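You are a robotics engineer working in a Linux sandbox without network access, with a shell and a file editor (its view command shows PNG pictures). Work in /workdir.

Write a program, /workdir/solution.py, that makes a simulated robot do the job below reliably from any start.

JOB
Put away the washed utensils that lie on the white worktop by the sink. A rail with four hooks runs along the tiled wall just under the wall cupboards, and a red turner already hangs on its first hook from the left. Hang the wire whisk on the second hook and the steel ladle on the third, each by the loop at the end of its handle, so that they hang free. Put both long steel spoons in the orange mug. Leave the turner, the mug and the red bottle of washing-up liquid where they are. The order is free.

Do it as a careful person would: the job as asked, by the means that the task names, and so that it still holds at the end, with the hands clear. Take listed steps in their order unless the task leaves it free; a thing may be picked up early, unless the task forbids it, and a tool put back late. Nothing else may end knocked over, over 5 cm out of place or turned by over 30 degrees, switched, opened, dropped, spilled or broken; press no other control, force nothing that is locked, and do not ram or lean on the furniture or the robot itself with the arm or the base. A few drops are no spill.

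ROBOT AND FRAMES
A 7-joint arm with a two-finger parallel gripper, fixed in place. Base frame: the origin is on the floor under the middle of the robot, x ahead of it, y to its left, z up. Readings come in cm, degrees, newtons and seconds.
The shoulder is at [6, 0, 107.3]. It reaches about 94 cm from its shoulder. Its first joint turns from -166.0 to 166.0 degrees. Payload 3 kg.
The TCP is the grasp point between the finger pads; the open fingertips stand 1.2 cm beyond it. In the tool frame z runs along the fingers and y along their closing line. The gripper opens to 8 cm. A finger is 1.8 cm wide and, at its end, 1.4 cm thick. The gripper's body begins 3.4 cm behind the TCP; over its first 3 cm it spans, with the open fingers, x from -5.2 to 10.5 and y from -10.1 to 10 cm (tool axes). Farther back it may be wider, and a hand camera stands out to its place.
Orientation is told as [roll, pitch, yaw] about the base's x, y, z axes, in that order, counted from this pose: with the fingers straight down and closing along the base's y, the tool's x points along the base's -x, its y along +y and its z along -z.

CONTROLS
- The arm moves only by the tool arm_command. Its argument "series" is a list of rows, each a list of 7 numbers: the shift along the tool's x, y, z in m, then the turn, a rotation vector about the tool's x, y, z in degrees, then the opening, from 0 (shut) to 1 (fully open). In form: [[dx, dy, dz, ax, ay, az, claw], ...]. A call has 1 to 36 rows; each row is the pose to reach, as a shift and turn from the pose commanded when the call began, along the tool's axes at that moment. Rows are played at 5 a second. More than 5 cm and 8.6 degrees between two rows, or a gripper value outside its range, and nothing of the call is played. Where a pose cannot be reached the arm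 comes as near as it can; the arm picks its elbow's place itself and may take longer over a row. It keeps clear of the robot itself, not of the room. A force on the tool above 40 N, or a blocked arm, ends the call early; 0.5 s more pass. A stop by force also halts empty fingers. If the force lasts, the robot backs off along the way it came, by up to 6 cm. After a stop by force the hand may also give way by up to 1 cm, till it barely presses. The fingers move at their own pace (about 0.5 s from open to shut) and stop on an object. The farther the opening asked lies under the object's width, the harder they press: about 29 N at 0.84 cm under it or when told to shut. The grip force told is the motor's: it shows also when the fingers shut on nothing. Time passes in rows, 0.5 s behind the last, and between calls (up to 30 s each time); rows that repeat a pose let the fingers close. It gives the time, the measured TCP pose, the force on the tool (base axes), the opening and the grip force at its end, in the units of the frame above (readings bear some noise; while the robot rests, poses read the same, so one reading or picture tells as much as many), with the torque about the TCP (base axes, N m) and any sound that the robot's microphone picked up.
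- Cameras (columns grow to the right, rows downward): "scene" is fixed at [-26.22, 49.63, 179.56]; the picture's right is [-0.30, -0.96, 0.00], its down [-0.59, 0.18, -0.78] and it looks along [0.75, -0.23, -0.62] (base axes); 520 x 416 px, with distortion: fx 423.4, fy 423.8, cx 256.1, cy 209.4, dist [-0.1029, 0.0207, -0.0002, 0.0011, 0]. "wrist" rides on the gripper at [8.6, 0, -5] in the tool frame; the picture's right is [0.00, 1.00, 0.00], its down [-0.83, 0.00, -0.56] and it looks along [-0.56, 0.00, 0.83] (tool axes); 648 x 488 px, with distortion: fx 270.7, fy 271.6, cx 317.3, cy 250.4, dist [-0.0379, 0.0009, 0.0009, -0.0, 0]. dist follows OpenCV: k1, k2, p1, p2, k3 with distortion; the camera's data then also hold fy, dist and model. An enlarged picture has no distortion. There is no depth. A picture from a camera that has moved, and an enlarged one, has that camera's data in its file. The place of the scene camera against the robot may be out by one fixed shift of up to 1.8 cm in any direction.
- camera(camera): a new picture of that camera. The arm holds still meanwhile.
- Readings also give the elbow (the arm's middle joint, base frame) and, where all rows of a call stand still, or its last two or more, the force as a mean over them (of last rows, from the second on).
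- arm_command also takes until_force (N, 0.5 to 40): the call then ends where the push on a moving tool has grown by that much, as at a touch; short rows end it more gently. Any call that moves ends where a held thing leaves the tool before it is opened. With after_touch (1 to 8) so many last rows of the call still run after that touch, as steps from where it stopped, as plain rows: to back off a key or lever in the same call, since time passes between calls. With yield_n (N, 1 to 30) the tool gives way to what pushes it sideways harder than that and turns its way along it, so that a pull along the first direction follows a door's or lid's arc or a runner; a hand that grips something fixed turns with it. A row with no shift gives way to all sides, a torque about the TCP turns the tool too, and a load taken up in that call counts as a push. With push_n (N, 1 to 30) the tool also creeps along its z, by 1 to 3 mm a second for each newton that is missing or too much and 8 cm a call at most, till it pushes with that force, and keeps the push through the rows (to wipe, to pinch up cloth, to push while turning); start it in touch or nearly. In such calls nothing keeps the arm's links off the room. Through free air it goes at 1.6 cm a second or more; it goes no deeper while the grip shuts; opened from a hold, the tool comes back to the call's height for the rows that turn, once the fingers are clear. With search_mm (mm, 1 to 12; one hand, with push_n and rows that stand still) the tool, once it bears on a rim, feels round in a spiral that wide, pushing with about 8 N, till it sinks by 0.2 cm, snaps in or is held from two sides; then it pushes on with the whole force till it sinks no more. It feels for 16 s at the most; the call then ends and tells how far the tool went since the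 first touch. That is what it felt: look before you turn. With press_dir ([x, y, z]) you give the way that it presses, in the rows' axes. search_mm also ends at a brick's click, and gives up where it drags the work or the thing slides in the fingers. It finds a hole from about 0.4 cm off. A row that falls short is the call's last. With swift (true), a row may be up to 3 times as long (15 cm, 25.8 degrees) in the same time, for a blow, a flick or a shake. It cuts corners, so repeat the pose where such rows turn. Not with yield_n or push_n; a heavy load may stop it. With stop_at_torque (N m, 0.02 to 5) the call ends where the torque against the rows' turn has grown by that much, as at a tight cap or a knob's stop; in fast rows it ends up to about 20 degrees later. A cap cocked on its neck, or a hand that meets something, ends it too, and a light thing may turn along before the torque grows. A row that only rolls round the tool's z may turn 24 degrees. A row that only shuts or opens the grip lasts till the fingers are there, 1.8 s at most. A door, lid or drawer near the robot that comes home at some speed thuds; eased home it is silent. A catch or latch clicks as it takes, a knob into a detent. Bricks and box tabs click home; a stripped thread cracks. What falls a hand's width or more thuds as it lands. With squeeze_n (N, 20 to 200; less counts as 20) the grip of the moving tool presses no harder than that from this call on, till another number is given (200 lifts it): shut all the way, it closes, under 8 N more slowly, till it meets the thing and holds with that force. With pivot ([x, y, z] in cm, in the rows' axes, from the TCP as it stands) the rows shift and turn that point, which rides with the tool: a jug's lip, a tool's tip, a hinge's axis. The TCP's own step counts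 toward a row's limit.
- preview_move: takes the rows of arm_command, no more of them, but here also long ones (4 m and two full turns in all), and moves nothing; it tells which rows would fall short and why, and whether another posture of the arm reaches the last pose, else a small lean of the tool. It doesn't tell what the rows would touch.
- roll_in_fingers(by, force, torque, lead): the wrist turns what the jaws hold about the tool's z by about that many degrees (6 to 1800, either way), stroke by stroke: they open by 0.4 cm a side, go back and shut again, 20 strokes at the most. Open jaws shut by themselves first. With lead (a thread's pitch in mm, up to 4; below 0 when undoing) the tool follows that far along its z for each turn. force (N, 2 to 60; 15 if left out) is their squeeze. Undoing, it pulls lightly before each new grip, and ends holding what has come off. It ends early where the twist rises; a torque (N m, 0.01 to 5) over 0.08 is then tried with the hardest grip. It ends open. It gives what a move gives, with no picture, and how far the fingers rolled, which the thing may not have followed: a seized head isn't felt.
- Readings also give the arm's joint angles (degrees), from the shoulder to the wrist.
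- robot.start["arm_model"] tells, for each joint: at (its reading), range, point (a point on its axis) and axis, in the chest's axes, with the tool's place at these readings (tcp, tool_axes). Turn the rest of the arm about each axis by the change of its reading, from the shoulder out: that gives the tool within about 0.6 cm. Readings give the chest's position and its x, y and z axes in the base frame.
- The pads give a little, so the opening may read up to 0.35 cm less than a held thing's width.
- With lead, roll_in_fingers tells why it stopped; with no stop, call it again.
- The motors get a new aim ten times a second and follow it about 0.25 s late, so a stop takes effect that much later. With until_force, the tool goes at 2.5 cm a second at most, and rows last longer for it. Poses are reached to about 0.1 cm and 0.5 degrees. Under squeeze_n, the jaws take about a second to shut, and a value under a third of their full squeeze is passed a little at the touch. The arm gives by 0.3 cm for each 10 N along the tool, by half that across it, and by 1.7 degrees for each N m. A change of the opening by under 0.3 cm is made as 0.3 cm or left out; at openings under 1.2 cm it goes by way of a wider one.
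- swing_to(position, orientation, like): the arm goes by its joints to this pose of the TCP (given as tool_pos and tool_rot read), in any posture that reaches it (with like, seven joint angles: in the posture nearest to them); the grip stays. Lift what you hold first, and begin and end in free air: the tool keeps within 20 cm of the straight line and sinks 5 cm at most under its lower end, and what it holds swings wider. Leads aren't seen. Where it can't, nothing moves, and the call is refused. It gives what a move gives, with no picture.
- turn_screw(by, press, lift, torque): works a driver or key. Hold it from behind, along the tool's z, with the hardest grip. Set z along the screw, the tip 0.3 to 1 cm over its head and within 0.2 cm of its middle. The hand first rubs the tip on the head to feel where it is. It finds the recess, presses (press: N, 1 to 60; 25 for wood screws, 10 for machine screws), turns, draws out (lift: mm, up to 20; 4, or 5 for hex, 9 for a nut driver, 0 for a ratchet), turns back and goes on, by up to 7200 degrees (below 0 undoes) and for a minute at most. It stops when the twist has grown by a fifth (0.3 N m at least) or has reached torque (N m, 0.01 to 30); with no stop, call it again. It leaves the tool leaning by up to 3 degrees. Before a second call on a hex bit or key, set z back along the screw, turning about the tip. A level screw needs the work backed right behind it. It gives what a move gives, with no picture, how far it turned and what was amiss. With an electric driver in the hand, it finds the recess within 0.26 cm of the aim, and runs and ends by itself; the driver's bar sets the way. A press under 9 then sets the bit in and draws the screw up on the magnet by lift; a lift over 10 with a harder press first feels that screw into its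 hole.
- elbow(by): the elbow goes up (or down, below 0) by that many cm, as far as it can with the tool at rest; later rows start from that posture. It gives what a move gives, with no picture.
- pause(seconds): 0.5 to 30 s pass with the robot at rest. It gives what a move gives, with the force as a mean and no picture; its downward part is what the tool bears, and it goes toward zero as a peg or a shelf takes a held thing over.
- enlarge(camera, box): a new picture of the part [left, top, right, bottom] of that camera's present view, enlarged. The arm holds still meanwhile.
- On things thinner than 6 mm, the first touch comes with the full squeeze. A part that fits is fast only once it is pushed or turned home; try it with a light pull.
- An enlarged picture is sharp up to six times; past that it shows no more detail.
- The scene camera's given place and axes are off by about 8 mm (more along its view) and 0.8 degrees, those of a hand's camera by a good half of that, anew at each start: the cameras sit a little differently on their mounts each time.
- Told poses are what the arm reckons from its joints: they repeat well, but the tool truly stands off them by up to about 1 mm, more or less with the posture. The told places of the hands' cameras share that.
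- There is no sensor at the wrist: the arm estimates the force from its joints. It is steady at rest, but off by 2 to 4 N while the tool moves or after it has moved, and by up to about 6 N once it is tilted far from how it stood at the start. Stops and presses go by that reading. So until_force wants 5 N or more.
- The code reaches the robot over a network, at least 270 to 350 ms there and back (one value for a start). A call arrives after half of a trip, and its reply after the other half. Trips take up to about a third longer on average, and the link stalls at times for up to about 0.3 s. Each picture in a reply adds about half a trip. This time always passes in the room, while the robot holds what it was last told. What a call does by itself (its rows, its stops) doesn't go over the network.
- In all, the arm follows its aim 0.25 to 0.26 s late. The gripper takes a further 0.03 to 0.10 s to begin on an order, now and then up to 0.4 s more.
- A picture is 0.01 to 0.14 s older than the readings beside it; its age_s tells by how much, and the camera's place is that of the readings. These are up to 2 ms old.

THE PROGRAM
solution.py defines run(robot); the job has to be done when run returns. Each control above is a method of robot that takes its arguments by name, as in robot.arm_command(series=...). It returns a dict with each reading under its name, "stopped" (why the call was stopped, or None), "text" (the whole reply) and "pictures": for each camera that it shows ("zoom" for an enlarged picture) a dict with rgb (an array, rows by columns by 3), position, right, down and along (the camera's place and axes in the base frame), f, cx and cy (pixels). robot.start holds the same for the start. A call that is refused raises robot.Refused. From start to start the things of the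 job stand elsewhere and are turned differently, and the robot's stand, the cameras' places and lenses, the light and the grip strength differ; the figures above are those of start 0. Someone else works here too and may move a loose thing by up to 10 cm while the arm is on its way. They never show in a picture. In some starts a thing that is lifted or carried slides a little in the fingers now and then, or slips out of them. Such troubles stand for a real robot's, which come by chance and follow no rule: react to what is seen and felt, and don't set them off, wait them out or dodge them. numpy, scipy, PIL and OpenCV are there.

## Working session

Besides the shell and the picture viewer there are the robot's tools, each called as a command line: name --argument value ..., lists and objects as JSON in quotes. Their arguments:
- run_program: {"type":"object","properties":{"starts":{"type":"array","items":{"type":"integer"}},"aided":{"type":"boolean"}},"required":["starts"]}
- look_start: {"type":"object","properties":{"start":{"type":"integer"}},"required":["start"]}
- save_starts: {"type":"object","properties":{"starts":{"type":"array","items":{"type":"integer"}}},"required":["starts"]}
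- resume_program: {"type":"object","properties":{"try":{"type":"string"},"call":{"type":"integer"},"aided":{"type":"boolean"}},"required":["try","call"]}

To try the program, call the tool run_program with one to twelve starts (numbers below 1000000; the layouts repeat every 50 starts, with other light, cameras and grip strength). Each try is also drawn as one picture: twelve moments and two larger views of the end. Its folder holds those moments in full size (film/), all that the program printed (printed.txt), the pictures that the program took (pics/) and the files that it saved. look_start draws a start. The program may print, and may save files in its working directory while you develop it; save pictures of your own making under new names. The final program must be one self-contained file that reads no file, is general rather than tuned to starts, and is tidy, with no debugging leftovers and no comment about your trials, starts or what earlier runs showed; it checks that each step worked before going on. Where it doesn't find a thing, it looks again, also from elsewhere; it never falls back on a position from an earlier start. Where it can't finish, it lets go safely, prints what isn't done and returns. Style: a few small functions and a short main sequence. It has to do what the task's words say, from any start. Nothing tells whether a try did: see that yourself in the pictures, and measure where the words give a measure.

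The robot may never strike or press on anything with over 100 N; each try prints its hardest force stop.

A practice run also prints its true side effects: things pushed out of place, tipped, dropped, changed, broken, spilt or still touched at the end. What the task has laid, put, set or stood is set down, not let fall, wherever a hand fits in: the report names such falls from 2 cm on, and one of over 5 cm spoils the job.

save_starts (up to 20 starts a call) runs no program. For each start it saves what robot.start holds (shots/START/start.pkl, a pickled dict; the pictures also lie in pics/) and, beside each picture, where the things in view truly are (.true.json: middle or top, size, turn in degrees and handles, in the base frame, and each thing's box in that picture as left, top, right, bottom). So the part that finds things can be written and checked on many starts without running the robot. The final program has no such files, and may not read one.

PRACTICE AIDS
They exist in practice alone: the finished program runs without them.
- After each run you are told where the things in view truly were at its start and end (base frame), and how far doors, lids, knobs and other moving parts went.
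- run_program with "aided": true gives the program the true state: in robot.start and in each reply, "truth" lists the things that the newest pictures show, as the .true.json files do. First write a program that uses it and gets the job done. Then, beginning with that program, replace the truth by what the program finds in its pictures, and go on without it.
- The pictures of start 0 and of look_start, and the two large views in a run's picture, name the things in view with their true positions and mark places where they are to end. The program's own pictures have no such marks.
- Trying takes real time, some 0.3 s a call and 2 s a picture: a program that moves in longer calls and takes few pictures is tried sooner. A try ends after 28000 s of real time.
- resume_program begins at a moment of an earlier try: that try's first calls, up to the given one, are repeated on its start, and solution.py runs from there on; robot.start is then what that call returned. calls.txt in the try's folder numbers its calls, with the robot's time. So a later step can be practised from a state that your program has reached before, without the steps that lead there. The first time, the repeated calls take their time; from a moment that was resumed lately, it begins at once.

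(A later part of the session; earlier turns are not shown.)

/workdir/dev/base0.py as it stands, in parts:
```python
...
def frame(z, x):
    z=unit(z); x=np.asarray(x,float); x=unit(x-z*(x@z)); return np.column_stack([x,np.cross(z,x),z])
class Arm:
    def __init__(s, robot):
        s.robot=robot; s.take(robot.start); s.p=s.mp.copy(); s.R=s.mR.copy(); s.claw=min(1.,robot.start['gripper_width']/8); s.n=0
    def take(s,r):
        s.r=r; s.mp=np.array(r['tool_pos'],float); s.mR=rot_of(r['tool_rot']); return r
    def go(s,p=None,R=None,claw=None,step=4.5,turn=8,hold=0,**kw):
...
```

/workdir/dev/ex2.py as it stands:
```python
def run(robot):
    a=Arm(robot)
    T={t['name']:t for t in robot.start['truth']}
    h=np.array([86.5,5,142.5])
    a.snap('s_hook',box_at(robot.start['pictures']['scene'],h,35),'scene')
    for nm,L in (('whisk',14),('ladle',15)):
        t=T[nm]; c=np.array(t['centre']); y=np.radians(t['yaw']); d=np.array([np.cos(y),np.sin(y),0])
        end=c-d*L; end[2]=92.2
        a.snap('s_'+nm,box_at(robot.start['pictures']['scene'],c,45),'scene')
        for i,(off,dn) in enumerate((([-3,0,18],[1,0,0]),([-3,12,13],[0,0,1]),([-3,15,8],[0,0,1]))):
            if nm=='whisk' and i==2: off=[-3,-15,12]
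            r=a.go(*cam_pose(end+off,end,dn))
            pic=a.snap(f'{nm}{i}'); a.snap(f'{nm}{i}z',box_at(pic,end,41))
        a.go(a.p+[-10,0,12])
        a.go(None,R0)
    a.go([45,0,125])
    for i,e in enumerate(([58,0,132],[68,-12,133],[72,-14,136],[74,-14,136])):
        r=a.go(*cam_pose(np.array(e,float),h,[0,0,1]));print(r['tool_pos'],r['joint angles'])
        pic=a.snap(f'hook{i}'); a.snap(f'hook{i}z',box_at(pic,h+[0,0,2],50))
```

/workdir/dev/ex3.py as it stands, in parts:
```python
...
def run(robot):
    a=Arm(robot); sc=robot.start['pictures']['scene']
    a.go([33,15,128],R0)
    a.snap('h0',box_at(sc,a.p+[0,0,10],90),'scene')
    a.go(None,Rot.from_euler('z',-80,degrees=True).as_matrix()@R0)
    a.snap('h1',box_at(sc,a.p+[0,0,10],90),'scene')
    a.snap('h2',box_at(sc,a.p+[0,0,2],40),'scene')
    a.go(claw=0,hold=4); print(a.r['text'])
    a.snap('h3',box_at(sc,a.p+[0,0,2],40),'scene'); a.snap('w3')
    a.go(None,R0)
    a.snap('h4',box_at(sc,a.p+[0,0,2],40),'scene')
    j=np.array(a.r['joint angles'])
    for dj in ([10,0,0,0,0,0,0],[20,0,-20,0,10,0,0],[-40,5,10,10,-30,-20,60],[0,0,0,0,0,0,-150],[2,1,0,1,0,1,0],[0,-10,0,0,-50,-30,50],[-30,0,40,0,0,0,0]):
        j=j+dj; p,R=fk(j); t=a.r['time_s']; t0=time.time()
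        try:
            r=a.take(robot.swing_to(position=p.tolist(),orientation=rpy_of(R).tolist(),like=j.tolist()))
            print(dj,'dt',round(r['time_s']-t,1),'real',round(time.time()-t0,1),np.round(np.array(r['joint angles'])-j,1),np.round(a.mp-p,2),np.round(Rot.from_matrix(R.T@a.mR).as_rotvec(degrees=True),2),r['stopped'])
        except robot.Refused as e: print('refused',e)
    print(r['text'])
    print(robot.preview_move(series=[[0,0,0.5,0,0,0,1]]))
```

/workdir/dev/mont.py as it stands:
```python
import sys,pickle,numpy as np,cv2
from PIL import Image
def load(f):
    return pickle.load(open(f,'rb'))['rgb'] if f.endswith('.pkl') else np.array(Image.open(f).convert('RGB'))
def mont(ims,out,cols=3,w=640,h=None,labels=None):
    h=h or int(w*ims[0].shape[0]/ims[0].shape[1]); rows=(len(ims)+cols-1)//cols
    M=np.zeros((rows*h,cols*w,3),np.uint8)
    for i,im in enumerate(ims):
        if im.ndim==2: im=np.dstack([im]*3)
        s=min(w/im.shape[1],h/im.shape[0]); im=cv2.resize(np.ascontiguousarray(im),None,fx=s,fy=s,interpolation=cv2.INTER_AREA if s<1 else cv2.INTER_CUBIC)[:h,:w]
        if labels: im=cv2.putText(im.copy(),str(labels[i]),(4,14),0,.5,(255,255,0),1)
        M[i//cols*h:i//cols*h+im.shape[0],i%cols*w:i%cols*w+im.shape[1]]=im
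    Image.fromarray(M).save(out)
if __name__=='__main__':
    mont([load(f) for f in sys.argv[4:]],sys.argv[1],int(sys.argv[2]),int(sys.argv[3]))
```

View /workdir/v/a.png

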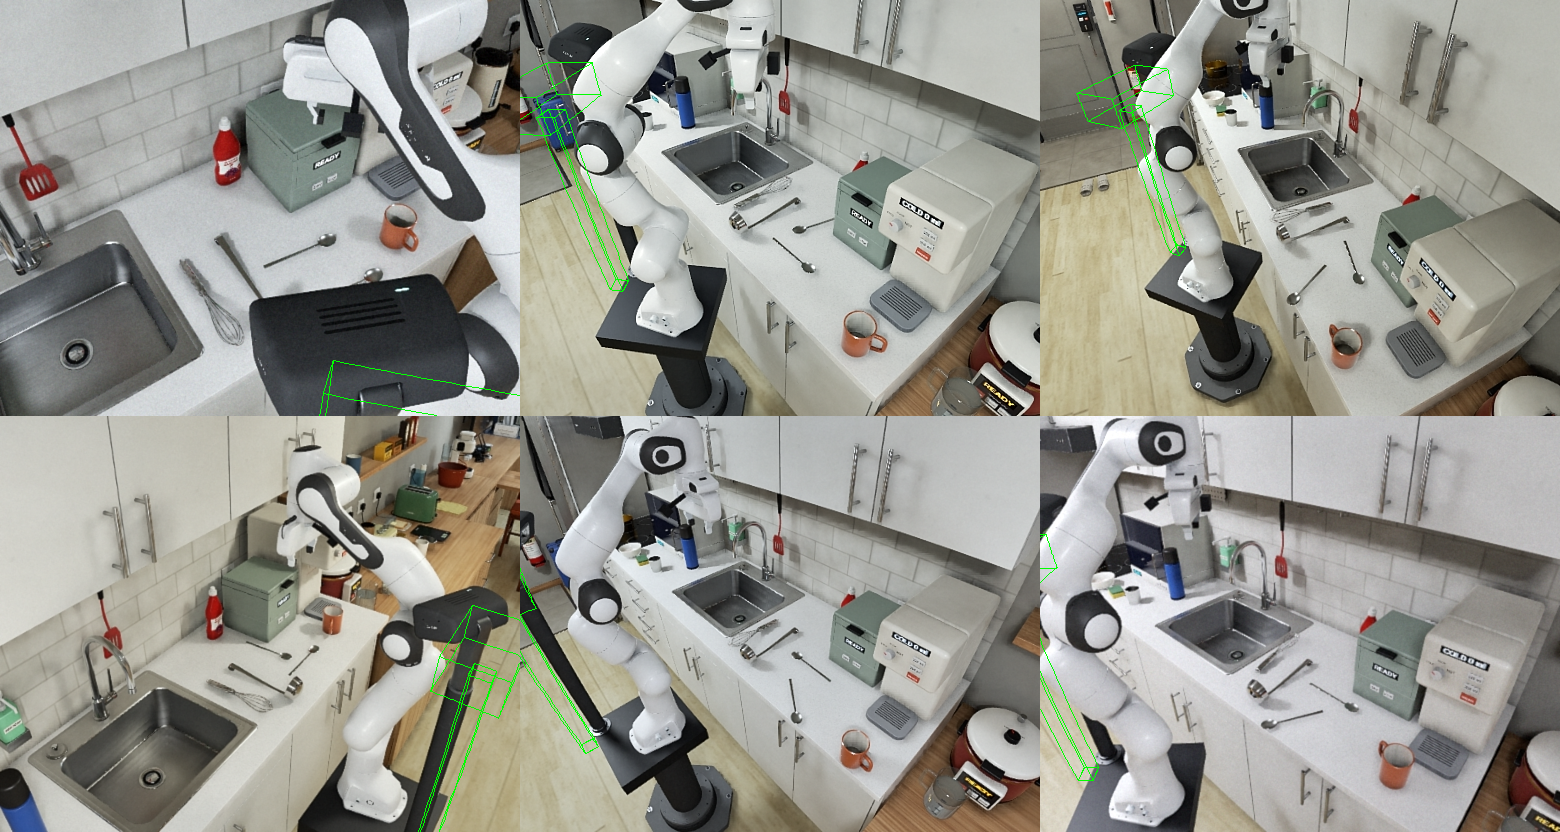

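```bash
mkdir -p /workdir/src; cd /workdir; cat > src/a_geometry.py <<'EOF'
"""Hang the whisk and the ladle on their hooks and stand both long spoons in the mug.

Lengths are in cm, angles in degrees and poses are 4 x 4 matrices.  Once the kitchen has been found in the
pictures, all is reckoned in its frame: x towards the wall, y to the left along it, z up from the floor, with
the origin under the second hook.
"""
import itertools

import cv2
import numpy as np
from scipy import ndimage
from scipy.optimize import least_squares, minimize
from scipy.spatial.transform import Rotation

X, Y, Z = np.eye(3)
RANDOM = np.random.default_rng(0)


class Failed(Exception):
    """A step did not work."""


# ---------------------------------------------------------------- geometry

def unit(v):
    return np.asarray(v, float) / np.linalg.norm(v, axis=-1, keepdims=True)


def pose(position=(0, 0, 0), axes=np.eye(3)):
    T = np.eye(4)
    T[:3, :3], T[:3, 3] = axes, position
    return T


def turn(axis, angle):
    return pose(axes=Rotation.from_rotvec(np.asarray(axis, float) * angle, degrees=True).as_matrix())


def nudge(six):
    """The pose made of a shift and a rotation vector."""
    return pose(six[:3]) @ turn(six[3:], 1)


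def as_six(T):
    return np.r_[T[:3, 3], Rotation.from_matrix(T[:3, :3]).as_rotvec(degrees=True)]


def between(A, B):
    """Pose B as seen from pose A."""
    return np.linalg.solve(A, B)


def carry(T, points):
    return np.asarray(points, float) @ T[:3, :3].T + T[:3, 3]


def carry_balls(T, balls):
    return np.c_[carry(T, balls[:, :3]), balls[:, 3]]


def ball_row(first, last, count):
    """Balls (x, y, z, radius) evenly spaced from one to another."""
    return np.linspace(first, last, count)


def glide(A, B, step, swivel):
    """Poses after A up to B, at most so many cm and degrees apart."""
    six = as_six(between(A, B))
    count = int(max(np.linalg.norm(six[:3]) / step, np.linalg.norm(six[3:]) / swivel)) + 1
    return [A @ nudge(six * (k + 1) / count) for k in range(count)]

EOF
cat > src/b_model.py <<'EOF'

# ---------------------------------------------------------------- the arm and the kitchen as bodies

LINKS = [(0, 0, 0), (0, 0, -90), (0, 31.6, 90), (8.25, 0, 90), (-8.25, 38.4, -90), (0, 0, 90), (8.8, 0, 90)]
SENSE, ZERO = np.array([1, 1, 1, -1, 1, -1, 1]), np.array([0, 0, 0, 0, 0, 180, 180])
LOWEST, HIGHEST = np.array([-158, -93, -158, 33, -158, -27, -203]), np.array([158, 93, 158, 160, 158, 155, 113])
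SHOULDER, WRIST_TO_TCP = np.array([6, 0, 107.3]), 20.7
FINGERS_DOWN = np.diag([-1.0, 1, -1])
ARM_BALLS = {2: [(0, 0, -18, 6.2), (0, 0, -10, 6.2), (4, 2, -4, 6.2), (8.25, 5, 0, 6)],
             3: [(0, 0, 5, 6), (-4, 4, 1, 6.2), (-8.25, 10, 0, 6.2)],
             4: [(0, 0, -22, 6), (0, 4, -18, 5), (0, 8, -13, 3.8), (0, 9, -8, 3.8), (0, 8.3, 0, 5.2), (0, 4, 0, 5.4)],
             5: [(0, 0, 0.8, 5.2), (8.8, 4.3, 0, 5.3), (8.8, -1.5, 0, 4.8)]}
HAND_BALLS = np.vstack([ball_row((0, -8.3, z, 2.1), (0, 8.3, z, 2.1), 9) for z in (-5.2, -8.2)]
                       + [[(0, 0, -13.5, 5), (0, 7.5, -12, 2.8), (0, -7.5, -12, 2.8), (-3.8, 0, -6.4, 2.9),
                           (5.5, 0, -8, 1.4), (9.4, 0, -6.2, 2.4)]])
STAND_BALLS = np.vstack([ball_row((4, 0, 80, 11), (6, 0, 107, 10), 4), ball_row((-16, 17, 76, 4), (-16, 17, 150, 4), 14),
                         ball_row((-13, 10, 155, 9), (-13, 26, 155, 9), 3)])

WORKTOP = 91.0
FRONT, RIGHT_END, WALL = -56.5, -92.0, 5.5
SINK = (-47.0, 3.0, -6.5, 46.5)
FURNITURE = np.array([                                 # boxes: lowest corner, highest corner
    [(FRONT, -300, 0), (99, 300, WORKTOP)],
    [(FRONT - 4, -300, 0), (99, 300, 86)],             # handles of the floor units
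    [(WALL, -300, 0), (99, 300, 300)],
    [(-27.8, -300, 151.5), (99, 300, 300)],            # wall cupboards
    [(-32.5, -300, 155), (99, 300, 300)],              # their handles
    [(-22.5, 18, 110), (3, 23, 128.5)],                # tap
    [(-5, 10, 91), (3, 26, 112)],
    [(-22, 32, 91), (99, 300, 128)],                   # second tap and soap
    [(-60, 50, 91), (99, 300, 135)],                   # things beyond the sink
    [(-1.5, 8.3, 119), (2, 11.7, 144)],                # turner
    [(-2, 6, 110), (2, 14, 120)],
    [(-6, -42, 91), (2, -34, 113)],                    # bottle
    [(-25.2, -67.3, 91), (99, -44.7, 115)],            # waste dryer
    [(-27, -60, 110), (-24, -52, 115)],
    [(-25, -91, 91), (99, -69.5, 132.5)],              # water purifier
    [(-38, -91, 116), (99, -69.5, 132.5)],
    [(-37.5, -88.5, 91), (99, -71.5, 93.3)],           # its tray
    [(-60, -300, 0), (99, -93, 104)],                  # things on the next table
    [(-30, -300, 0), (99, -91, 150)]])


def link_poses(base, joints):
    """For n postures, the poses of the seven links and of the tool: n x 8 x 4 x 4."""
    angles = np.radians(np.atleast_2d(joints) * SENSE + ZERO)
    T, poses = base @ pose(SHOULDER), []
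    for (length, offset, twist), c, s in zip(LINKS, np.cos(angles.T), np.sin(angles.T)):
        ct, st = np.cos(np.radians(twist)), np.sin(np.radians(twist))
        step = np.tile([[0, 0, 0, length], [0, 0, -st, -st * offset], [0, 0, ct, ct * offset], [0, 0, 0, 1]], (len(c), 1, 1))
        step[:, :3, :2] = np.array([[c, -s], [s * ct, c * ct], [s * st, c * st]]).transpose(2, 0, 1)
        T = T @ step
        poses.append(T)
    return np.stack(poses + [T @ pose(WRIST_TO_TCP * Z)], 1)


def solve_joints(base, goal, seeds, rounds=40):
    """The postures near the seeds that bring the tool to the goal, and which of them do."""
    joints = np.array(np.atleast_2d(seeds), float)
    for _ in range(rounds):
        links = link_poses(base, joints)
        tool = links[:, 7]
        miss = np.c_[(goal[:3, 3] - tool[:, :3, 3]) / 30,
                     Rotation.from_matrix(goal[:3, :3] @ tool[:, :3, :3].transpose(0, 2, 1)).as_rotvec()]
        there = np.abs(miss).max(1) < 0.002
        if there.all():
            break
        axes = links[:, :7, :3, 2] * SENSE[:, None]
        J = np.concatenate([np.cross(axes, tool[:, None, :3, 3] - links[:, :7, :3, 3]) / 30, axes], 2)
        J[((joints <= LOWEST) | (joints >= HIGHEST)) & (RANDOM.random(joints.shape) < 0.7)] = 0
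        step = (J @ np.linalg.solve(J.transpose(0, 2, 1) @ J + 0.001 * np.eye(6), miss[..., None]))[..., 0]
        step *= 0.5 / np.maximum(np.abs(step).max(1, keepdims=True), 0.5)
        joints = np.clip(joints + np.degrees(step), LOWEST, HIGHEST)
    return joints, there


def placed(poses, balls):
    """Balls that ride on each of n poses: n x balls x 4."""
    balls = np.asarray(balls, float)
    centres = balls[:, :3] @ poses[:, :3, :3].transpose(0, 2, 1) + poses[:, None, :3, 3]
    return np.concatenate([centres, np.broadcast_to(balls[:, 3:], centres.shape[:2] + (1,))], 2)


def gap_to_boxes(balls, boxes):
    outside = np.maximum(boxes[:, 0] - balls[..., None, :3], balls[..., None, :3] - boxes[:, 1])
    distance = np.linalg.norm(np.maximum(outside, 0), axis=-1) + np.minimum(outside.max(-1), 0)
    return (distance - balls[..., 3:]).min((-1, -2), initial=99)


def gap_to_balls(balls, others):
    distance = np.linalg.norm(balls[..., :, None, :3] - others[..., None, :, :3], axis=-1)
    return (distance - balls[..., :, None, 3] - others[..., None, :, 3]).min((-1, -2), initial=99)


def finger_balls(opening):
    return np.array([(x, side * (opening / 2 + y), z, r) for side in (-1, 1)
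                     for x, y, z, r in ((0.3, 0.7, 0.5, 0.7), (-0.3, 0.7, 0.5, 0.7), (0, 0.7, -0.5, 0.9), (0, 1.7, -2.2, 1.2))])

EOF
cat > dev/hang1.py <<'EOF'
exec(open('/workdir/src/a_geometry.py').read()); exec(open('/workdir/src/b_model.py').read())
np.set_printoptions(precision=2,suppress=True,linewidth=200)
def stand(yaw,hu,hv): return pose((-hu,-hv,0))@turn(Z,-yaw)
STANDS={'24':stand(90,91.5,-5),'28':stand(0,96.5,0),'4':stand(45,91.5,15),'1':stand(45,86.5,30),'10':stand(45,81.5,45),'19':stand(45,81.5,5),'2':stand(0,86.5,5),'27':stand(45,86.5,0)}
def thing_pose(p,zeta,phi,rho):
    # object frame: x=a (to the loop), z=w(up when lying), y=n
    return pose(p)@turn(Z,zeta)@turn(Y,-phi)@turn(X,90+rho)
def grip(d,beta):
    # tool in object frame
    return pose((-d,0,0))@turn(X,180)@turn(Y,90-beta)
def reach(base,T):
    S=carry(base,SHOULDER); W=T[:3,3]-20.7*T[:3,2]-S; h=W@T[:3,2]; r=np.sqrt(W@W-h*h)
    return np.hypot(h,abs(r-8.8))
def armgap(base,q,opening=2.1):
    Lk=link_poses(base,q)
    arm=np.concatenate([placed(Lk[:,k],b) for k,b in ARM_BALLS.items()],1)
    hand=placed(Lk[:,7],np.vstack([HAND_BALLS,finger_balls(opening)]))
    return gap_to_boxes(arm,FURNITURE),gap_to_boxes(hand,FURNITURE)
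if __name__=='__main__':
  for d,beta in ((7.5,70),(8.5,65)):
    G=grip(d,beta); print('d,beta',d,beta)
    print('threading: zeta,phi,rho -> hand gap, reach for stands')
    for zeta in (0,-20,-40,-60):
      for phi,rho in ((0,20),(0,35),(8,20),(8,30)):
        T=thing_pose((-1.4,0,144.8),zeta,phi,rho)@G
        print(zeta,phi,rho,'%.1f'%gap_to_boxes(placed(T[None],HAND_BALLS),FURNITURE)[0],np.array([reach(b,T) for b in STANDS.values()]))
    print('final')
    for zeta,phi,rho in ((0,60,0),(0,60,-20),(0,60,-40),(0,75,-40),(-20,60,-20),(-40,60,0),(-40,60,-20),(-40,45,0),(-40,75,0),(-60,75,20),(-60,60,20)):
        T=thing_pose((-.5,0,142.3),zeta,phi,rho)@G
        print(zeta,phi,rho,'%.1f'%gap_to_boxes(placed(T[None],HAND_BALLS),FURNITURE)[0],np.array([reach(b,T) for b in STANDS.values()]), 'wire in obj',(T@np.linalg.inv(G))[0,:3])
EOF
python3 dev/hang1.py
```

```text
d,beta 7.5 70
threading: zeta,phi,rho -> hand gap, reach for stands
0 0 20 -1.5 [74.89 74.17 69.94 68.17 70.02 60.96 64.33 66.01]
0 0 35 0.6 [73.19 72.42 68.82 67.56 69.83 59.3  62.55 64.24]
0 8 20 -0.2 [75.08 74.36 70.01 68.11 69.82 60.97 64.4  66.1 ]
0 8 30 1.2 [74.3  73.54 69.54 67.87 69.76 60.16 63.54 65.25]
-20 0 20 -1.5 [70.53 69.7  67.79 68.12 71.99 57.67 60.44 62.02]
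-20 0 35 0.6 [69.84 68.96 67.57 68.19 71.98 57.09 59.74 61.32]
-20 8 20 -0.2 [70.52 69.69 67.58 67.73 71.47 57.44 60.29 61.9 ]
-20 8 30 1.2 [70.26 69.4  67.5  67.73 71.35 57.17 59.98 61.59]
-40 0 20 -1.5 [70.01 69.04 69.68 71.5  74.5  58.36 60.49 61.96]
-40 0 35 0.6 [70.02 69.04 69.75 71.01 74.01 58.67 60.65 62.08]
-40 8 20 -0.2 [69.67 68.71 69.17 71.28 74.6  57.88 60.05 61.53]
-40 8 30 1.2 [69.66 68.7  69.08 70.67 74.01 57.93 60.06 61.54]
-60 0 20 -1.5 [73.25 72.18 72.21 72.54 76.14 61.23 63.57 65.09]
-60 0 35 0.6 [72.79 71.83 71.78 72.45 76.26 61.36 63.66 65.08]
-60 8 20 -0.2 [72.8  71.73 72.33 72.31 75.66 61.37 63.52 64.98]
-60 8 30 1.2 [72.33 71.33 71.79 72.21 75.68 61.41 63.38 64.73]
final
0 60 0 1.4 [79.8  79.07 74.05 71.26 71.91 64.97 68.66 70.45] wire in obj [ 0.5  -0.87 -0.  ]
0 60 -20 3.2 [75.46 74.71 70.47 68.59 70.29 61.11 64.59 66.33] wire in obj [ 0.5  -0.81 -0.3 ]
0 60 -40 4.6 [72.09 71.28 68.3  67.5  70.07 58.39 61.54 63.21] wire in obj [ 0.5  -0.66 -0.56]
0 75 -40 3.2 [73.01 72.18 69.34 68.69 71.56 59.15 62.3  64.  ] wire in obj [ 0.26 -0.74 -0.62]
-20 60 -20 5.8 [71.08 70.22 68.09 68.05 71.39 57.61 60.57 62.23] wire in obj [ 0.47 -0.65 -0.6 ]
-40 60 0 5.1 [70.91 70.   68.71 69.4  73.57 57.73 60.48 62.12] wire in obj [ 0.38 -0.66 -0.64]
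-40 60 -20 5.9 [70.19 69.21 69.14 69.75 72.33 57.64 60.09 61.66] wire in obj [ 0.38 -0.4  -0.83]
-40 45 0 7.4 [69.82 68.88 68.29 69.51 73.59 57.08 59.63 61.22] wire in obj [ 0.54 -0.54 -0.64]
-40 75 0 2.7 [72.67 71.79 69.68 69.61 73.   59.03 62.01 63.7 ] wire in obj [ 0.2  -0.74 -0.64]
-60 75 20 2.0 [73.05 72.16 70.24 70.22 73.47 59.46 62.4  64.08] wire in obj [ 0.13 -0.75 -0.65]
-60 60 20 3.6 [71.61 70.66 69.83 70.58 74.04 58.64 61.25 62.87] wire in obj [ 0.25 -0.7  -0.67]
d,beta 8.5 65
threading: zeta,phi,rho -> hand gap, reach for stands
0 0 20 -1.6 [72.66 71.94 68.04 66.69 69.03 58.94 62.22 63.88]
0 0 35 0.5 [71.08 70.3  67.06 66.22 68.99 57.42 60.57 62.24]
0 8 20 -0.0 [72.68 71.94 67.93 66.45 68.67 58.74 62.08 63.77]
0 8 30 1.3 [71.94 71.18 67.51 66.26 68.64 57.99 61.28 62.97]
-20 0 20 -1.6 [68.94 68.08 66.79 67.67 71.96 56.41 59.02 60.57]
-20 0 35 0.5 [68.38 67.49 66.73 67.9  71.95 56.04 58.5  60.03]
-20 8 20 -0.0 [68.75 67.9  66.42 67.17 71.51 56.   58.69 60.26]
-20 8 30 1.3 [68.53 67.65 66.38 67.18 71.23 55.81 58.43 60.01]
-40 0 20 -1.6 [69.43 68.43 69.62 70.87 73.78 58.05 60.06 61.5 ]
-40 0 35 0.5 [69.59 68.59 69.76 70.51 73.58 58.76 60.51 61.88]
-40 8 20 -0.0 [68.96 67.97 69.18 71.18 73.65 57.57 59.56 61.  ]
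-40 8 30 1.3 [68.96 67.97 68.99 70.39 73.4  57.73 59.63 61.05]
-60 0 20 -1.6 [72.89 71.88 71.5  72.41 76.61 60.55 62.94 64.48]
-60 0 35 0.5 [72.43 71.5  71.31 72.45 76.81 60.61 62.99 64.48]
-60 8 20 -0.0 [73.16 72.07 71.37 71.97 75.93 60.59 63.13 64.71]
-60 8 30 1.3 [72.18 71.21 71.14 71.95 75.98 60.61 62.99 64.43]
final
0 60 0 2.1 [77.87 77.12 72.33 69.79 70.74 63.03 66.7  68.49] wire in obj [ 0.5  -0.87 -0.  ]
0 60 -20 3.9 [73.74 72.97 68.99 67.39 69.45 59.38 62.83 64.57] wire in obj [ 0.5  -0.81 -0.3 ]
0 60 -40 6.0 [70.62 69.79 67.1  66.64 69.61 56.92 60.02 61.69] wire in obj [ 0.5  -0.66 -0.56]
0 75 -40 3.5 [72.12 71.27 68.62 68.18 71.32 58.23 61.36 63.06] wire in obj [ 0.26 -0.74 -0.62]
-20 60 -20 6.4 [69.84 68.95 67.23 67.62 71.47 56.46 59.33 60.98] wire in obj [ 0.47 -0.65 -0.6 ]
-40 60 0 5.5 [69.99 69.06 68.18 69.16 73.17 56.98 59.62 61.24] wire in obj [ 0.38 -0.66 -0.64]
-40 60 -20 7.1 [69.68 68.66 69.19 69.72 71.97 57.36 59.67 61.22] wire in obj [ 0.38 -0.4  -0.83]
-40 45 0 7.9 [68.84 67.87 67.91 69.71 73.2  56.39 58.77 60.33] wire in obj [ 0.54 -0.54 -0.64]
-40 75 0 2.9 [71.99 71.09 69.19 69.23 72.55 58.37 61.31 63.  ] wire in obj [ 0.2  -0.74 -0.64]
-60 75 20 2.1 [72.54 71.63 69.88 69.88 72.96 58.97 61.87 63.55] wire in obj [ 0.13 -0.75 -0.65]
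-60 60 20 3.9 [71.01 70.04 69.45 70.17 73.4  58.14 60.69 62.29] wire in obj [ 0.25 -0.7  -0.67]
```

```bash
cd /workdir; cat > src/c_arm.py <<'EOF'

# ---------------------------------------------------------------- moving

NO_BALLS = np.zeros((0, 4))


class Arm:
    """The robot, with what is known of the room round it."""

    def __init__(self, robot):
        self.robot = robot
        self.base = np.eye(4)                          # the robot's place in the kitchen
        self.mount = np.eye(4)                         # the hand camera's true place, seen from its told one
        self.clutter = {}                              # balls round each loose thing, by name
        self.load = NO_BALLS                           # balls round the held thing, in the tool's frame
        self.reading = robot.start
        self.told = self.measured()                    # the pose last commanded, in the robot's frame
        self.opening = min(8.0, self.width)

    def measured(self):
        axes = Rotation.from_euler("xyz", self.reading["tool_rot"], degrees=True).as_matrix() @ FINGERS_DOWN
        return pose(self.reading["tool_pos"], axes)

    tool = property(lambda self: self.base @ self.measured())
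    aim = property(lambda self: self.base @ self.told)
    joints = property(lambda self: np.array(self.reading["joint angles"], float))
    width = property(lambda self: self.reading["gripper_width"])

    def gaps(self, joints, opening=None, load=None):
        """For each posture, the room left round the arm and hand, round the fingers and round the load."""
        links = link_poses(self.base, joints)
        limbs = {k: placed(links[:, k], balls) for k, balls in ARM_BALLS.items()}
        hand = placed(links[:, 7], HAND_BALLS)
        fingers = placed(links[:, 7], finger_balls(self.opening if opening is None else opening))
        held = placed(links[:, 7], self.load if load is None else load)
        stand = carry_balls(self.base, STAND_BALLS)
        around = np.vstack([stand[4:], *self.clutter.values()])
        trunk = np.concatenate([limbs[2], placed(links[:, 0], [(0, 0, 0, 10)]), placed(np.tile(np.eye(4), (len(links), 1, 1)), stand[:4])], 1)
        body, fingers_gap, held_gap = (np.minimum(gap_to_boxes(part, FURNITURE), gap_to_balls(part, around))
                                       for part in (np.concatenate([*limbs.values(), hand], 1), fingers, held))
        body = np.minimum(body, gap_to_balls(np.concatenate([limbs[5], hand, fingers], 1), trunk) - 1)
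        held_gap = np.minimum(held_gap, gap_to_balls(held, np.concatenate([trunk, limbs[3], limbs[4]], 1)))
        return body, fingers_gap, held_gap

    def room(self, joints, **hand):
        return np.min(self.gaps(joints, **hand), 0)

    def postures(self, goal, count=24):
        """Postures that put the tool at the goal, the handiest first."""
        seeds = RANDOM.uniform(LOWEST, HIGHEST, (count, 7))
        reach = carry(np.linalg.inv(self.base), goal[:3, 3]) - SHOULDER
        seeds[:, :3] = RANDOM.normal((np.degrees(np.arctan2(reach[1], reach[0])), 10, 0), (20, 25, 20), (count, 3))
        seeds[0] = self.joints
        joints, there = solve_joints(self.base, goal, np.clip(seeds, LOWEST, HIGHEST))
        joints = joints[there]
        return joints[np.argsort(self.strain(joints) + np.abs(joints - self.joints).mean(1) / 100)]

    def strain(self, joints):
        """How near postures are to the joints' limits, to a straight wrist and to a dropped elbow."""
        slack = np.minimum(joints - LOWEST, HIGHEST - joints)
        elbow = link_poses(self.base, joints)[:, 3, 2, 3]
        return np.exp(-slack / 8).sum(1) + np.exp(-(joints[:, 5] / 12) ** 2) / 2 + (140 - elbow) / 25

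    def follow(self, joints, poses):
        """The postures that a posture passes through along the poses, or None where it can't."""
        path = [joints]
        for goal in poses:
            joints, there = solve_joints(self.base, goal, path[-1])
            if not there[0] or np.abs(joints[0] - path[-1]).max() > 35:
                return None
            path.append(joints[0])
        return np.array(path)

    def route(self, goal):
        """Postures on a free way from the present one to the goal, by two random trees that grow together."""
        ends = np.array([self.joints, goal])
        at_ends = self.room(ends)

        def free(a, b):
            line = np.linspace(a, b, int(np.abs(b - a).max() / 2) + 2)
            from_ends = np.abs(line[:, None] - ends).max(2)
            return (self.room(line) > np.minimum(3, (at_ends - 0.3 + from_ends / 12).min(1))).all()

        trees = [[[ends[0]]], [[ends[1]]]]
        for attempt in range(1500):
            spread = min(attempt * 2, 70)
            sample = np.clip(ends[0] + RANDOM.random() * (ends[1] - ends[0]) + RANDOM.normal(0, spread, 7), LOWEST, HIGHEST)
            grown = []
            for tree in trees:
                branch = min(tree, key=lambda way: np.linalg.norm(way[-1] - sample))
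                for node in (sample, branch[-1] + 20 * unit(sample - branch[-1] + 1e-9)):
                    if free(branch[-1], node):
                        tree.append(branch + [node])
                        grown += [tree[-1]] * (node is sample)
                        break
            if len(grown) == 2:
                way = grown[0] + grown[1][-2::-1]
                short = [0]
                while short[-1] < len(way) - 1:
                    short.append(next(k for k in range(len(way) - 1, short[-1], -1)
                                      if k == short[-1] + 1 or free(way[short[-1]], way[k])))
                return [way[k] for k in short]
        raise Failed("no free way for the arm")

    def swing(self, start, goal, depth=0):
        """Go straight in the joints, in pieces that the robot will take as they are."""
        path = link_poses(np.eye(4), np.linspace(start, goal, 9))[:, 7]
        places = path[:, :3, 3]
        bulge = np.linalg.norm(places - np.linspace(places[0], places[-1], 9), axis=1).max()
        if bulge < 10 and places[:, 2].min() > places[[0, -1], 2].min() - 3:
            angles = Rotation.from_matrix(path[-1, :3, :3] @ FINGERS_DOWN).as_euler("xyz", degrees=True)
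            try:
                self.reading = self.robot.swing_to(position=places[-1].tolist(), orientation=angles.tolist(), like=goal.tolist())
                return self.arrived(path[-1])
            except self.robot.Refused as refusal:
                if depth > 2:
                    raise Failed(f"the arm refused a way: {refusal}")
        self.swing(start, (start + goal) / 2, depth + 1)
        self.swing((start + goal) / 2, goal, depth + 1)

    def arrived(self, told, may_stop=False):
        off = as_six(between(told, self.measured()))
        short = np.linalg.norm(off[:3]) > 0.8 or np.linalg.norm(off[3:]) > 4
        self.told = self.measured() if self.reading["stopped"] or short else told
        if (self.reading["stopped"] or short) and not may_stop:
            raise Failed(f"the arm stopped: {self.reading['stopped'] or 'short of its aim'}")

    def travel(self, goal):
        way = self.route(goal)
        for start, end in zip(way, way[1:]):
            self.swing(start, end)

    def move(self, *poses, step=4.0, swivel=8.0, openings=(), **options):
        """Take the tool through the poses in straight lines, then the fingers through the openings."""
        rows = [(T, self.opening) for A, B in zip((self.aim, *poses), poses) for T in glide(A, B, step, swivel)]
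        rows += [(poses[-1] if poses else self.aim, opening) for opening in openings]
        self.opening = rows[-1][1]
        for k in range(0, len(rows), 36):
            series = [[*(as_six(between(self.aim, T)) / (100, 100, 100, 1, 1, 1)), opening / 8] for T, opening in rows[k:k + 36]]
            self.reading = self.robot.arm_command(series=np.array(series).tolist(), **options)
            self.arrived(between(self.base, rows[k:k + 36][-1][0]), "until_force" in options)
            if self.reading["stopped"]:
                break

    def look(self, points=None, margin=1.0):
        """A picture from the hand camera, enlarged round the points if any are given."""
        if points is None:
            return View(self, self.robot.camera(camera="wrist")["pictures"]["wrist"])
        start = self.robot.start["pictures"]["wrist"]
        size = np.array(start["rgb"].shape[1::-1])
        seen = carry(np.linalg.inv(self.tool @ self.lens), np.atleast_2d(points))
        pixels = start["f"] * seen[:, :2] / seen[:, 2:] + (start["cx"], start["cy"])
        half = np.ptp(pixels, axis=0) / 2 + margin * start["f"] / seen[:, 2].min()
        half = size * np.clip((half / size).max(), 1 / 12, 0.499)
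        middle = np.clip((pixels.max(0) + pixels.min(0)) / 2, half, size - half)
        box = np.r_[middle - half, middle + half].round().astype(int).tolist()
        return View(self, self.robot.enlarge(camera="wrist", box=box)["pictures"]["zoom"])

    @property
    def lens(self):
        """The hand camera's pose in the tool's frame."""
        start = self.robot.start
        axes = Rotation.from_euler("xyz", start["tool_rot"], degrees=True).as_matrix() @ FINGERS_DOWN
        return between(pose(start["tool_pos"], axes), camera_pose(start["pictures"]["wrist"])) @ self.mount

    def face(self, target, eyes, rolls=range(0, 360, 30)):
        """Go where the hand camera looks at the target from the first of the eyes that it can get to."""
        for eye in eyes:
            along = unit(np.subtract(target, eye))
            right = unit(np.cross(along, Z + 0.01 * X))
            upright = pose(eye, np.c_[right, np.cross(along, right), along]) @ turn(X, -8)
            joints = np.vstack([self.postures(upright @ turn(carry(turn(X, 8), Z), roll) @ np.linalg.inv(self.lens), 8) for roll in rolls])
            joints = joints[self.room(joints) > 2] if len(joints) else joints
            if len(joints):
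                return self.travel(joints[np.argmin(self.strain(joints) + np.abs(joints - self.joints).mean(1) / 25)])
        raise Failed("no free place to look from")

EOF
cat > src/d_view.py <<'EOF'

# ---------------------------------------------------------------- seeing

def camera_pose(picture):
    axes = np.column_stack([picture[k] for k in ("right", "down", "along")])
    return pose(picture["position"], Rotation.from_matrix(axes).as_matrix())


class View:
    """A picture from the hand camera, without distortion and with the hand itself masked out."""

    def __init__(self, arm, picture):
        self.arm, self.told, self.tool, self.cache = arm, camera_pose(picture), arm.measured(), {}
        self.focal = np.array([picture["f"], picture.get("fy", picture["f"])])
        self.centre = np.array([picture["cx"], picture["cy"]])
        self.rgb = np.ascontiguousarray(picture["rgb"])
        if "dist" in picture:
            K = np.r_[np.c_[np.diag(self.focal), self.centre], [Z]]
            self.rgb = cv2.undistort(self.rgb, K, np.array(picture["dist"], float))
        self.shade = np.log(self.rgb.mean(2, dtype=np.float32) + 12)
        self.mask = np.ones(self.shade.shape, np.uint8)
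        for ball in carry_balls(arm.tool, np.vstack([finger_balls(arm.width), ball_row((0, -9, -5, 2), (0, 9, -5, 2), 19)])):
            pixel, depth = self.project(ball[:3])
            cv2.circle(self.mask, tuple(pixel.astype(int)), int((ball[3] + 0.7) * self.focal[0] / depth), 0, -1)

    pose = property(lambda self: self.arm.base @ self.told @ self.arm.mount)

    def project(self, points):
        """Pixels and depths of points."""
        seen = carry(np.linalg.inv(self.pose), points)
        return self.focal * seen[..., :2] / np.maximum(seen[..., 2:], 0.01) + self.centre, seen[..., 2]

    def sample(self, image, points):
        """What an image that goes with this view holds at a 2-D array of points; 0 out of view."""
        pixels = np.clip(self.project(points)[0], -9, 9999).astype(np.float32)
        return cv2.remap(image, pixels, None, cv2.INTER_LINEAR)

    def slopes(self, blur):
        """The gradient of the brightness, measured against the contrast nearby."""
        if blur not in self.cache:
            slope = np.dstack([ndimage.gaussian_filter(self.shade, blur, order) for order in ((0, 1), (1, 0))]) * blur
            nearby = np.sqrt(ndimage.gaussian_filter((slope ** 2).sum(2), 3 * blur))
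            self.cache[blur] = slope * (self.mask / (nearby + 0.012))[..., None]
        return self.cache[blur]

    def edge_fit(self, outline, poses, blur, flipped):
        """How well each point of an outline lies on an edge, for each of n poses: n x points.

        A row of an outline is a point on a rod's axis, the rod's direction, and its radius, whose sign picks the
        side.  The thing should be darker than its ground; the reverse counts by the factor 'flipped'."""
        seen = (np.linalg.inv(self.pose) @ poses).astype(np.float32)
        axes, outline = seen[:, :3, :3].transpose(0, 2, 1), outline.astype(np.float32)
        points = outline[:, :3] @ axes + seen[:, None, :3, 3]
        across = np.cross(outline[:, 3:6] @ axes, points)
        across /= np.linalg.norm(across, axis=2, keepdims=True) + 1e-6
        points += across * outline[:, 6:]
        pixels = self.focal * points[..., :2] / np.maximum(points[..., 2:], 0.01) + self.centre
        slope = cv2.remap(self.slopes(blur), np.clip(pixels, -9, 9999).astype(np.float32), None, cv2.INTER_LINEAR)
        outward = across[..., :2] * np.sign(outline[:, 6:]) / (np.linalg.norm(across[..., :2], axis=2, keepdims=True) + 1e-6)
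        rise = (slope * outward).sum(2)
        skew = np.abs(slope[..., 0] * outward[..., 1] - slope[..., 1] * outward[..., 0])
        return np.maximum(rise, -flipped * rise) - skew if flipped >= 0 else rise - skew


def edge(*corners, spacing=0.4):
    """The outline of an edge through the corners, with the darker side on its right as seen from above."""
    return rod(*[(*corner, 1e-4) for corner in corners], spacing=spacing, sides=(1,))


def rod(*corners, spacing=0.4, sides=(1, -1)):
    """The outline of a round rod through the corners (x, y, z, radius)."""
    corners = np.array(corners, float)
    run = np.r_[0, np.cumsum(np.linalg.norm(np.diff(corners[:, :3], axis=0), axis=1))]
    knots = np.linspace(0, run[-1], int(run[-1] / spacing) + 2)
    line = np.column_stack([np.interp(knots, run, column) for column in corners.T])
    middle, direction = (line[1:] + line[:-1]) / 2, unit(np.diff(line[:, :3], axis=0))
    return np.vstack([np.c_[middle[:, :3], direction, side * middle[:, 3]] for side in sides])


def match(views, outline, poses, blur, flipped=0.5):
    return np.mean([view.edge_fit(outline, poses, blur, flipped).mean(1) for view in views], 0)


def fit(views, outline, start, spread, blurs, flipped=0.5, count=120):
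    """The pose near the start, spread by so much along and about its own axes, at which an outline matches best."""
    spread = np.asarray(spread, float)
    mean, scatter = np.zeros(6), np.eye(6)
    for blur in blurs:
        for _ in range(6):
            draws = RANDOM.multivariate_normal(mean, scatter, count)
            draws[0] = mean
            poses = np.tile(np.eye(4), (count, 1, 1))
            poses[:, :3, 3] = draws[:, :3] * spread[:3]
            poses[:, :3, :3] = Rotation.from_rotvec(draws[:, 3:] * spread[3:], degrees=True).as_matrix()
            scores = match(views, outline, start @ poses, blur, flipped) - 0.002 * (draws ** 2).sum(1)
            best = draws[np.argsort(-scores)[:count // 8]]
            scatter = 0.15 * scatter + (best - mean).T @ (best - mean) / len(best)
            mean = best.mean(0)
    found = start @ nudge(mean * spread)
    return found, match(views, outline, found[None], blurs[-1], flipped)[0]


KITCHEN_OUTLINE = np.vstack([
    edge((FRONT, 60, WORKTOP), (FRONT, RIGHT_END, WORKTOP), (-26, RIGHT_END, WORKTOP), spacing=2),
    edge(*[(SINK[i], SINK[j], WORKTOP + 0.1) for i, j in ((1, 2), (0, 2), (0, 3), (1, 3))], spacing=1.5),
    edge((-24.5, -67, WORKTOP), (-24.5, -45, WORKTOP), spacing=1.5),
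    edge((-37.3, -86, WORKTOP), (-37.3, -74, WORKTOP), spacing=1.5)])


def find_kitchen(views):
    """The kitchen's pose in the robot's frame, by the edges of the worktop and of the sink, and how well they match."""
    grid = np.stack(np.meshgrid(np.arange(-10, 130.0), np.arange(-160, 130.0), [WORKTOP], indexing="ij"), -1)[:, :, 0]
    corner = KITCHEN_OUTLINE[:, :2].min(0)
    cells = (KITCHEN_OUTLINE[:, :2] - corner).round().astype(int)
    stencil = np.zeros((*cells.max(0) + 1, 2), np.float32)
    stencil[cells[:, 0], cells[:, 1]] = np.cross(Z, KITCHEN_OUTLINE[:, 3:6])[:, :2]
    guesses = []
    for yaw in np.arange(-60, 150, 1.5):
        slopes = 0
        for view in views:
            shade, mask = (view.sample(image, carry(turn(Z, yaw), grid)) for image in (view.shade, view.mask))
            slope = np.dstack([ndimage.gaussian_filter(shade, 0.8, order) for order in ((1, 0), (0, 1))])
            slope *= cv2.erode(mask, np.ones((7, 7)))[..., None] / (np.linalg.norm(slope, axis=2, keepdims=True) + 0.02)
            slopes = slopes + slope * np.abs(slope)
        _, score, _, (j, i) = cv2.minMaxLoc(cv2.matchTemplate(slopes, stencil, cv2.TM_CCORR))
        guesses.append((score, turn(Z, yaw) @ pose((*grid[i, j, :2] - corner, 0))))
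    guesses.sort(key=lambda guess: -guess[0])
    return max((refine_kitchen(views, guess) for _, guess in guesses[:4]), key=lambda found: found[1])


def refine_kitchen(views, guess):
    middle = pose((-45, -20, 0))
    outline = KITCHEN_OUTLINE - np.r_[middle[:3, 3], np.zeros(4)]
    found, score = fit(views, outline, guess @ middle, (0.8, 0.8, 0, 0, 0, 0.8), (2.5, 1.2), flipped=0)
    return found @ np.linalg.inv(middle), score

EOF
cat > dev/env.py <<'EOF'
import sys,glob,pickle,json,time,types
sys.path.insert(0,'/workdir/dev')
from mont import mont
for _f in sorted(glob.glob('/workdir/src/[a-y]_*.py')): exec(compile(open(_f).read(),_f,'exec'))
np.set_printoptions(precision=2,suppress=True,linewidth=200)
def L(f): return pickle.load(open(f,'rb'))
def things0(s):
    T={}
    for c in ('scene','wrist'):
        for t in json.load(open(f'/workdir/shots/{s}/pics/000_{c}.true.json'))['things']:
            T[(t['name'],tuple(t.get('centre',[0])))]=t
    return list(T.values())
def true_kitchen(ts):
    for t in ts:
        if 'hook' in t['name'] and 'top' in t:
            K=pose((*t['top'][:2],0))@turn(Z,t['yaw']+90)
            return K@pose(10*Y) if 'third' in t['name'] else K
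def fake_arm(start): return Arm(types.SimpleNamespace(start=start))
def draw(view,outline,T,im=None,col=(0,255,0),rad=1):
    im=view.rgb.copy() if im is None else im
    P=carry(T,outline[:,:3]); t=outline[:,3:6]@T[:3,:3].T
    P=P+unit(np.cross(t,P-view.pose[:3,3]))*outline[:,6:]
    for p in view.project(P)[0]:
        if np.abs(p).max()<3000: cv2.circle(im,(int(p[0]*16),int(p[1]*16)),int(rad*16),col,-1,cv2.LINE_AA,4)
    return im
EOF
cat > dev/t_kitchen.py <<'EOF'
from env import *
ims=[]
for s in range(40):
    arm=fake_arm(L(f'/workdir/shots/{s}/start.pkl')); v=View(arm,arm.reading['pictures']['wrist']); t=time.time()
    K,sc=find_kitchen([v]); B=np.linalg.inv(K); yaw=as_six(K)[5]; y45=round(yaw/45)*45
    Kt=true_kitchen(things0(s))
    print(s,'%.2f'%sc,'yaw %.1f'%yaw,B[:2,3], as_six(between(Kt,K))[[0,1,5]] if Kt is not None else '','%.1fs'%(time.time()-t))
    if s in (0,18,24,26): ims.append(draw(v,KITCHEN_OUTLINE,K,(v.rgb*(0.5+0.5*v.mask[...,None])).astype(np.uint8)))
mont(ims,'/workdir/v/a.png',2,560)
EOF
python3 dev/t_kitchen.py
```

```text
0 0.61 yaw 44.4 [-86.37 -10.64]  1.4s
1 0.73 yaw 44.7 [-86.5  -30.11]  1.3s
2 0.96 yaw 0.2 [-86.99  -4.66] [ 0.48 -0.1   0.16] 1.2s
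3 1.07 yaw -0.1 [-91.84 -15.23]  1.2s
4 0.63 yaw 45.1 [-91.27 -15.28] [-0.25  0.4   0.07] 1.2s
5 0.46 yaw 44.7 [-81.91 -26.47]  1.1s
6 0.79 yaw 45.3 [-81.26 -14.67] [-0.35  0.06  0.29] 1.2s
7 0.59 yaw 44.9 [-91.67 -14.25] [ 0.2  -0.93 -0.12] 1.2s
8 0.69 yaw 0.4 [-86.38 -13.84]  1.2s
9 0.57 yaw 44.9 [-82.19 -25.15] [ 0.79 -0.06 -0.13] 1.2s
10 0.72 yaw 45.1 [-81.69 -43.73]  1.2s
11 0.56 yaw 44.9 [-91.75 -10.6 ] [ 0.28  0.33 -0.14] 1.2s
12 0.60 yaw 45.1 [-90.98 -15.02] [-0.53  0.11  0.05] 1.2s
13 0.64 yaw 44.5 [-86.65 -10.71] [ 0.26  0.01 -0.49] 1.2s
14 0.62 yaw 44.8 [-81.56 -34.64]  1.2s
15 0.65 yaw 45.2 [-91.61 -14.38] [ 0.05 -0.21  0.23] 1.1s
16 0.75 yaw 44.6 [-86.92 -20.6 ]  1.1s
17 0.65 yaw 45.4 [-86.23  -8.19] [-0.31 -1.11  0.45] 1.1s
18 0.68 yaw 90.4 [-91.25   5.11]  1.2s
19 0.89 yaw 45.0 [-82.06  -4.51] [ 0.53 -0.5   0.  ] 1.1s
20 0.74 yaw -0.4 [-86.71  -9.49]  1.1s
21 0.80 yaw 44.9 [-86.26 -10.46] [-0.21  0.4  -0.06] 1.1s
22 0.78 yaw 44.7 [-81.77 -25.2 ] [ 0.45 -0.27 -0.31] 1.2s
23 0.79 yaw 44.7 [-81.45 -15.44] [ 0.07  0.07 -0.27] 1.2s
24 0.23 yaw 89.2 [-92.02   4.57] [ 0.44 -0.85 -0.8 ] 1.2s
25 0.75 yaw -0.4 [-86.67 -14.44] [ 0.28 -1.23 -0.45] 1.2s
26 0.98 yaw 90.0 [-86.53  -0.5 ] [0.03 0.53 0.02] 1.3s
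27 0.82 yaw 44.3 [-86.1   -0.25] [-0.46 -0.76 -0.67] 1.3s
28 1.00 yaw -0.2 [-95.96   0.12]  1.4s
29 0.88 yaw 45.1 [-82.14  -6.04]  1.3s
30 0.70 yaw 44.8 [-82.04  -5.17]  1.3s
31 0.60 yaw 44.3 [-81.75 -25.81] [ 0.6  -0.23 -0.7 ] 1.2s
32 0.77 yaw 44.9 [-81.29 -14.88] [-0.22 -0.27 -0.09] 1.2s
33 0.80 yaw 45.4 [-86.67  -9.38]  1.2s
34 0.55 yaw 45.3 [-86.55 -14.13] [ 0.01 -0.54  0.26] 1.2s
35 0.74 yaw 45.2 [-81.51  -9.86] [-0.06  0.23  0.24] 1.1s
36 0.74 yaw 44.9 [-81.46 -34.81] [ 0.01 -0.39 -0.14] 1.0s
37 0.72 yaw 45.1 [-81.37  -5.17]  1.0s
38 0.78 yaw 45.1 [-81.36 -25.19] [-0.13  0.27  0.08] 1.2s
39 0.81 yaw 45.0 [-82.41 -14.55] [ 0.87 -0.43  0.03] 1.2s
```

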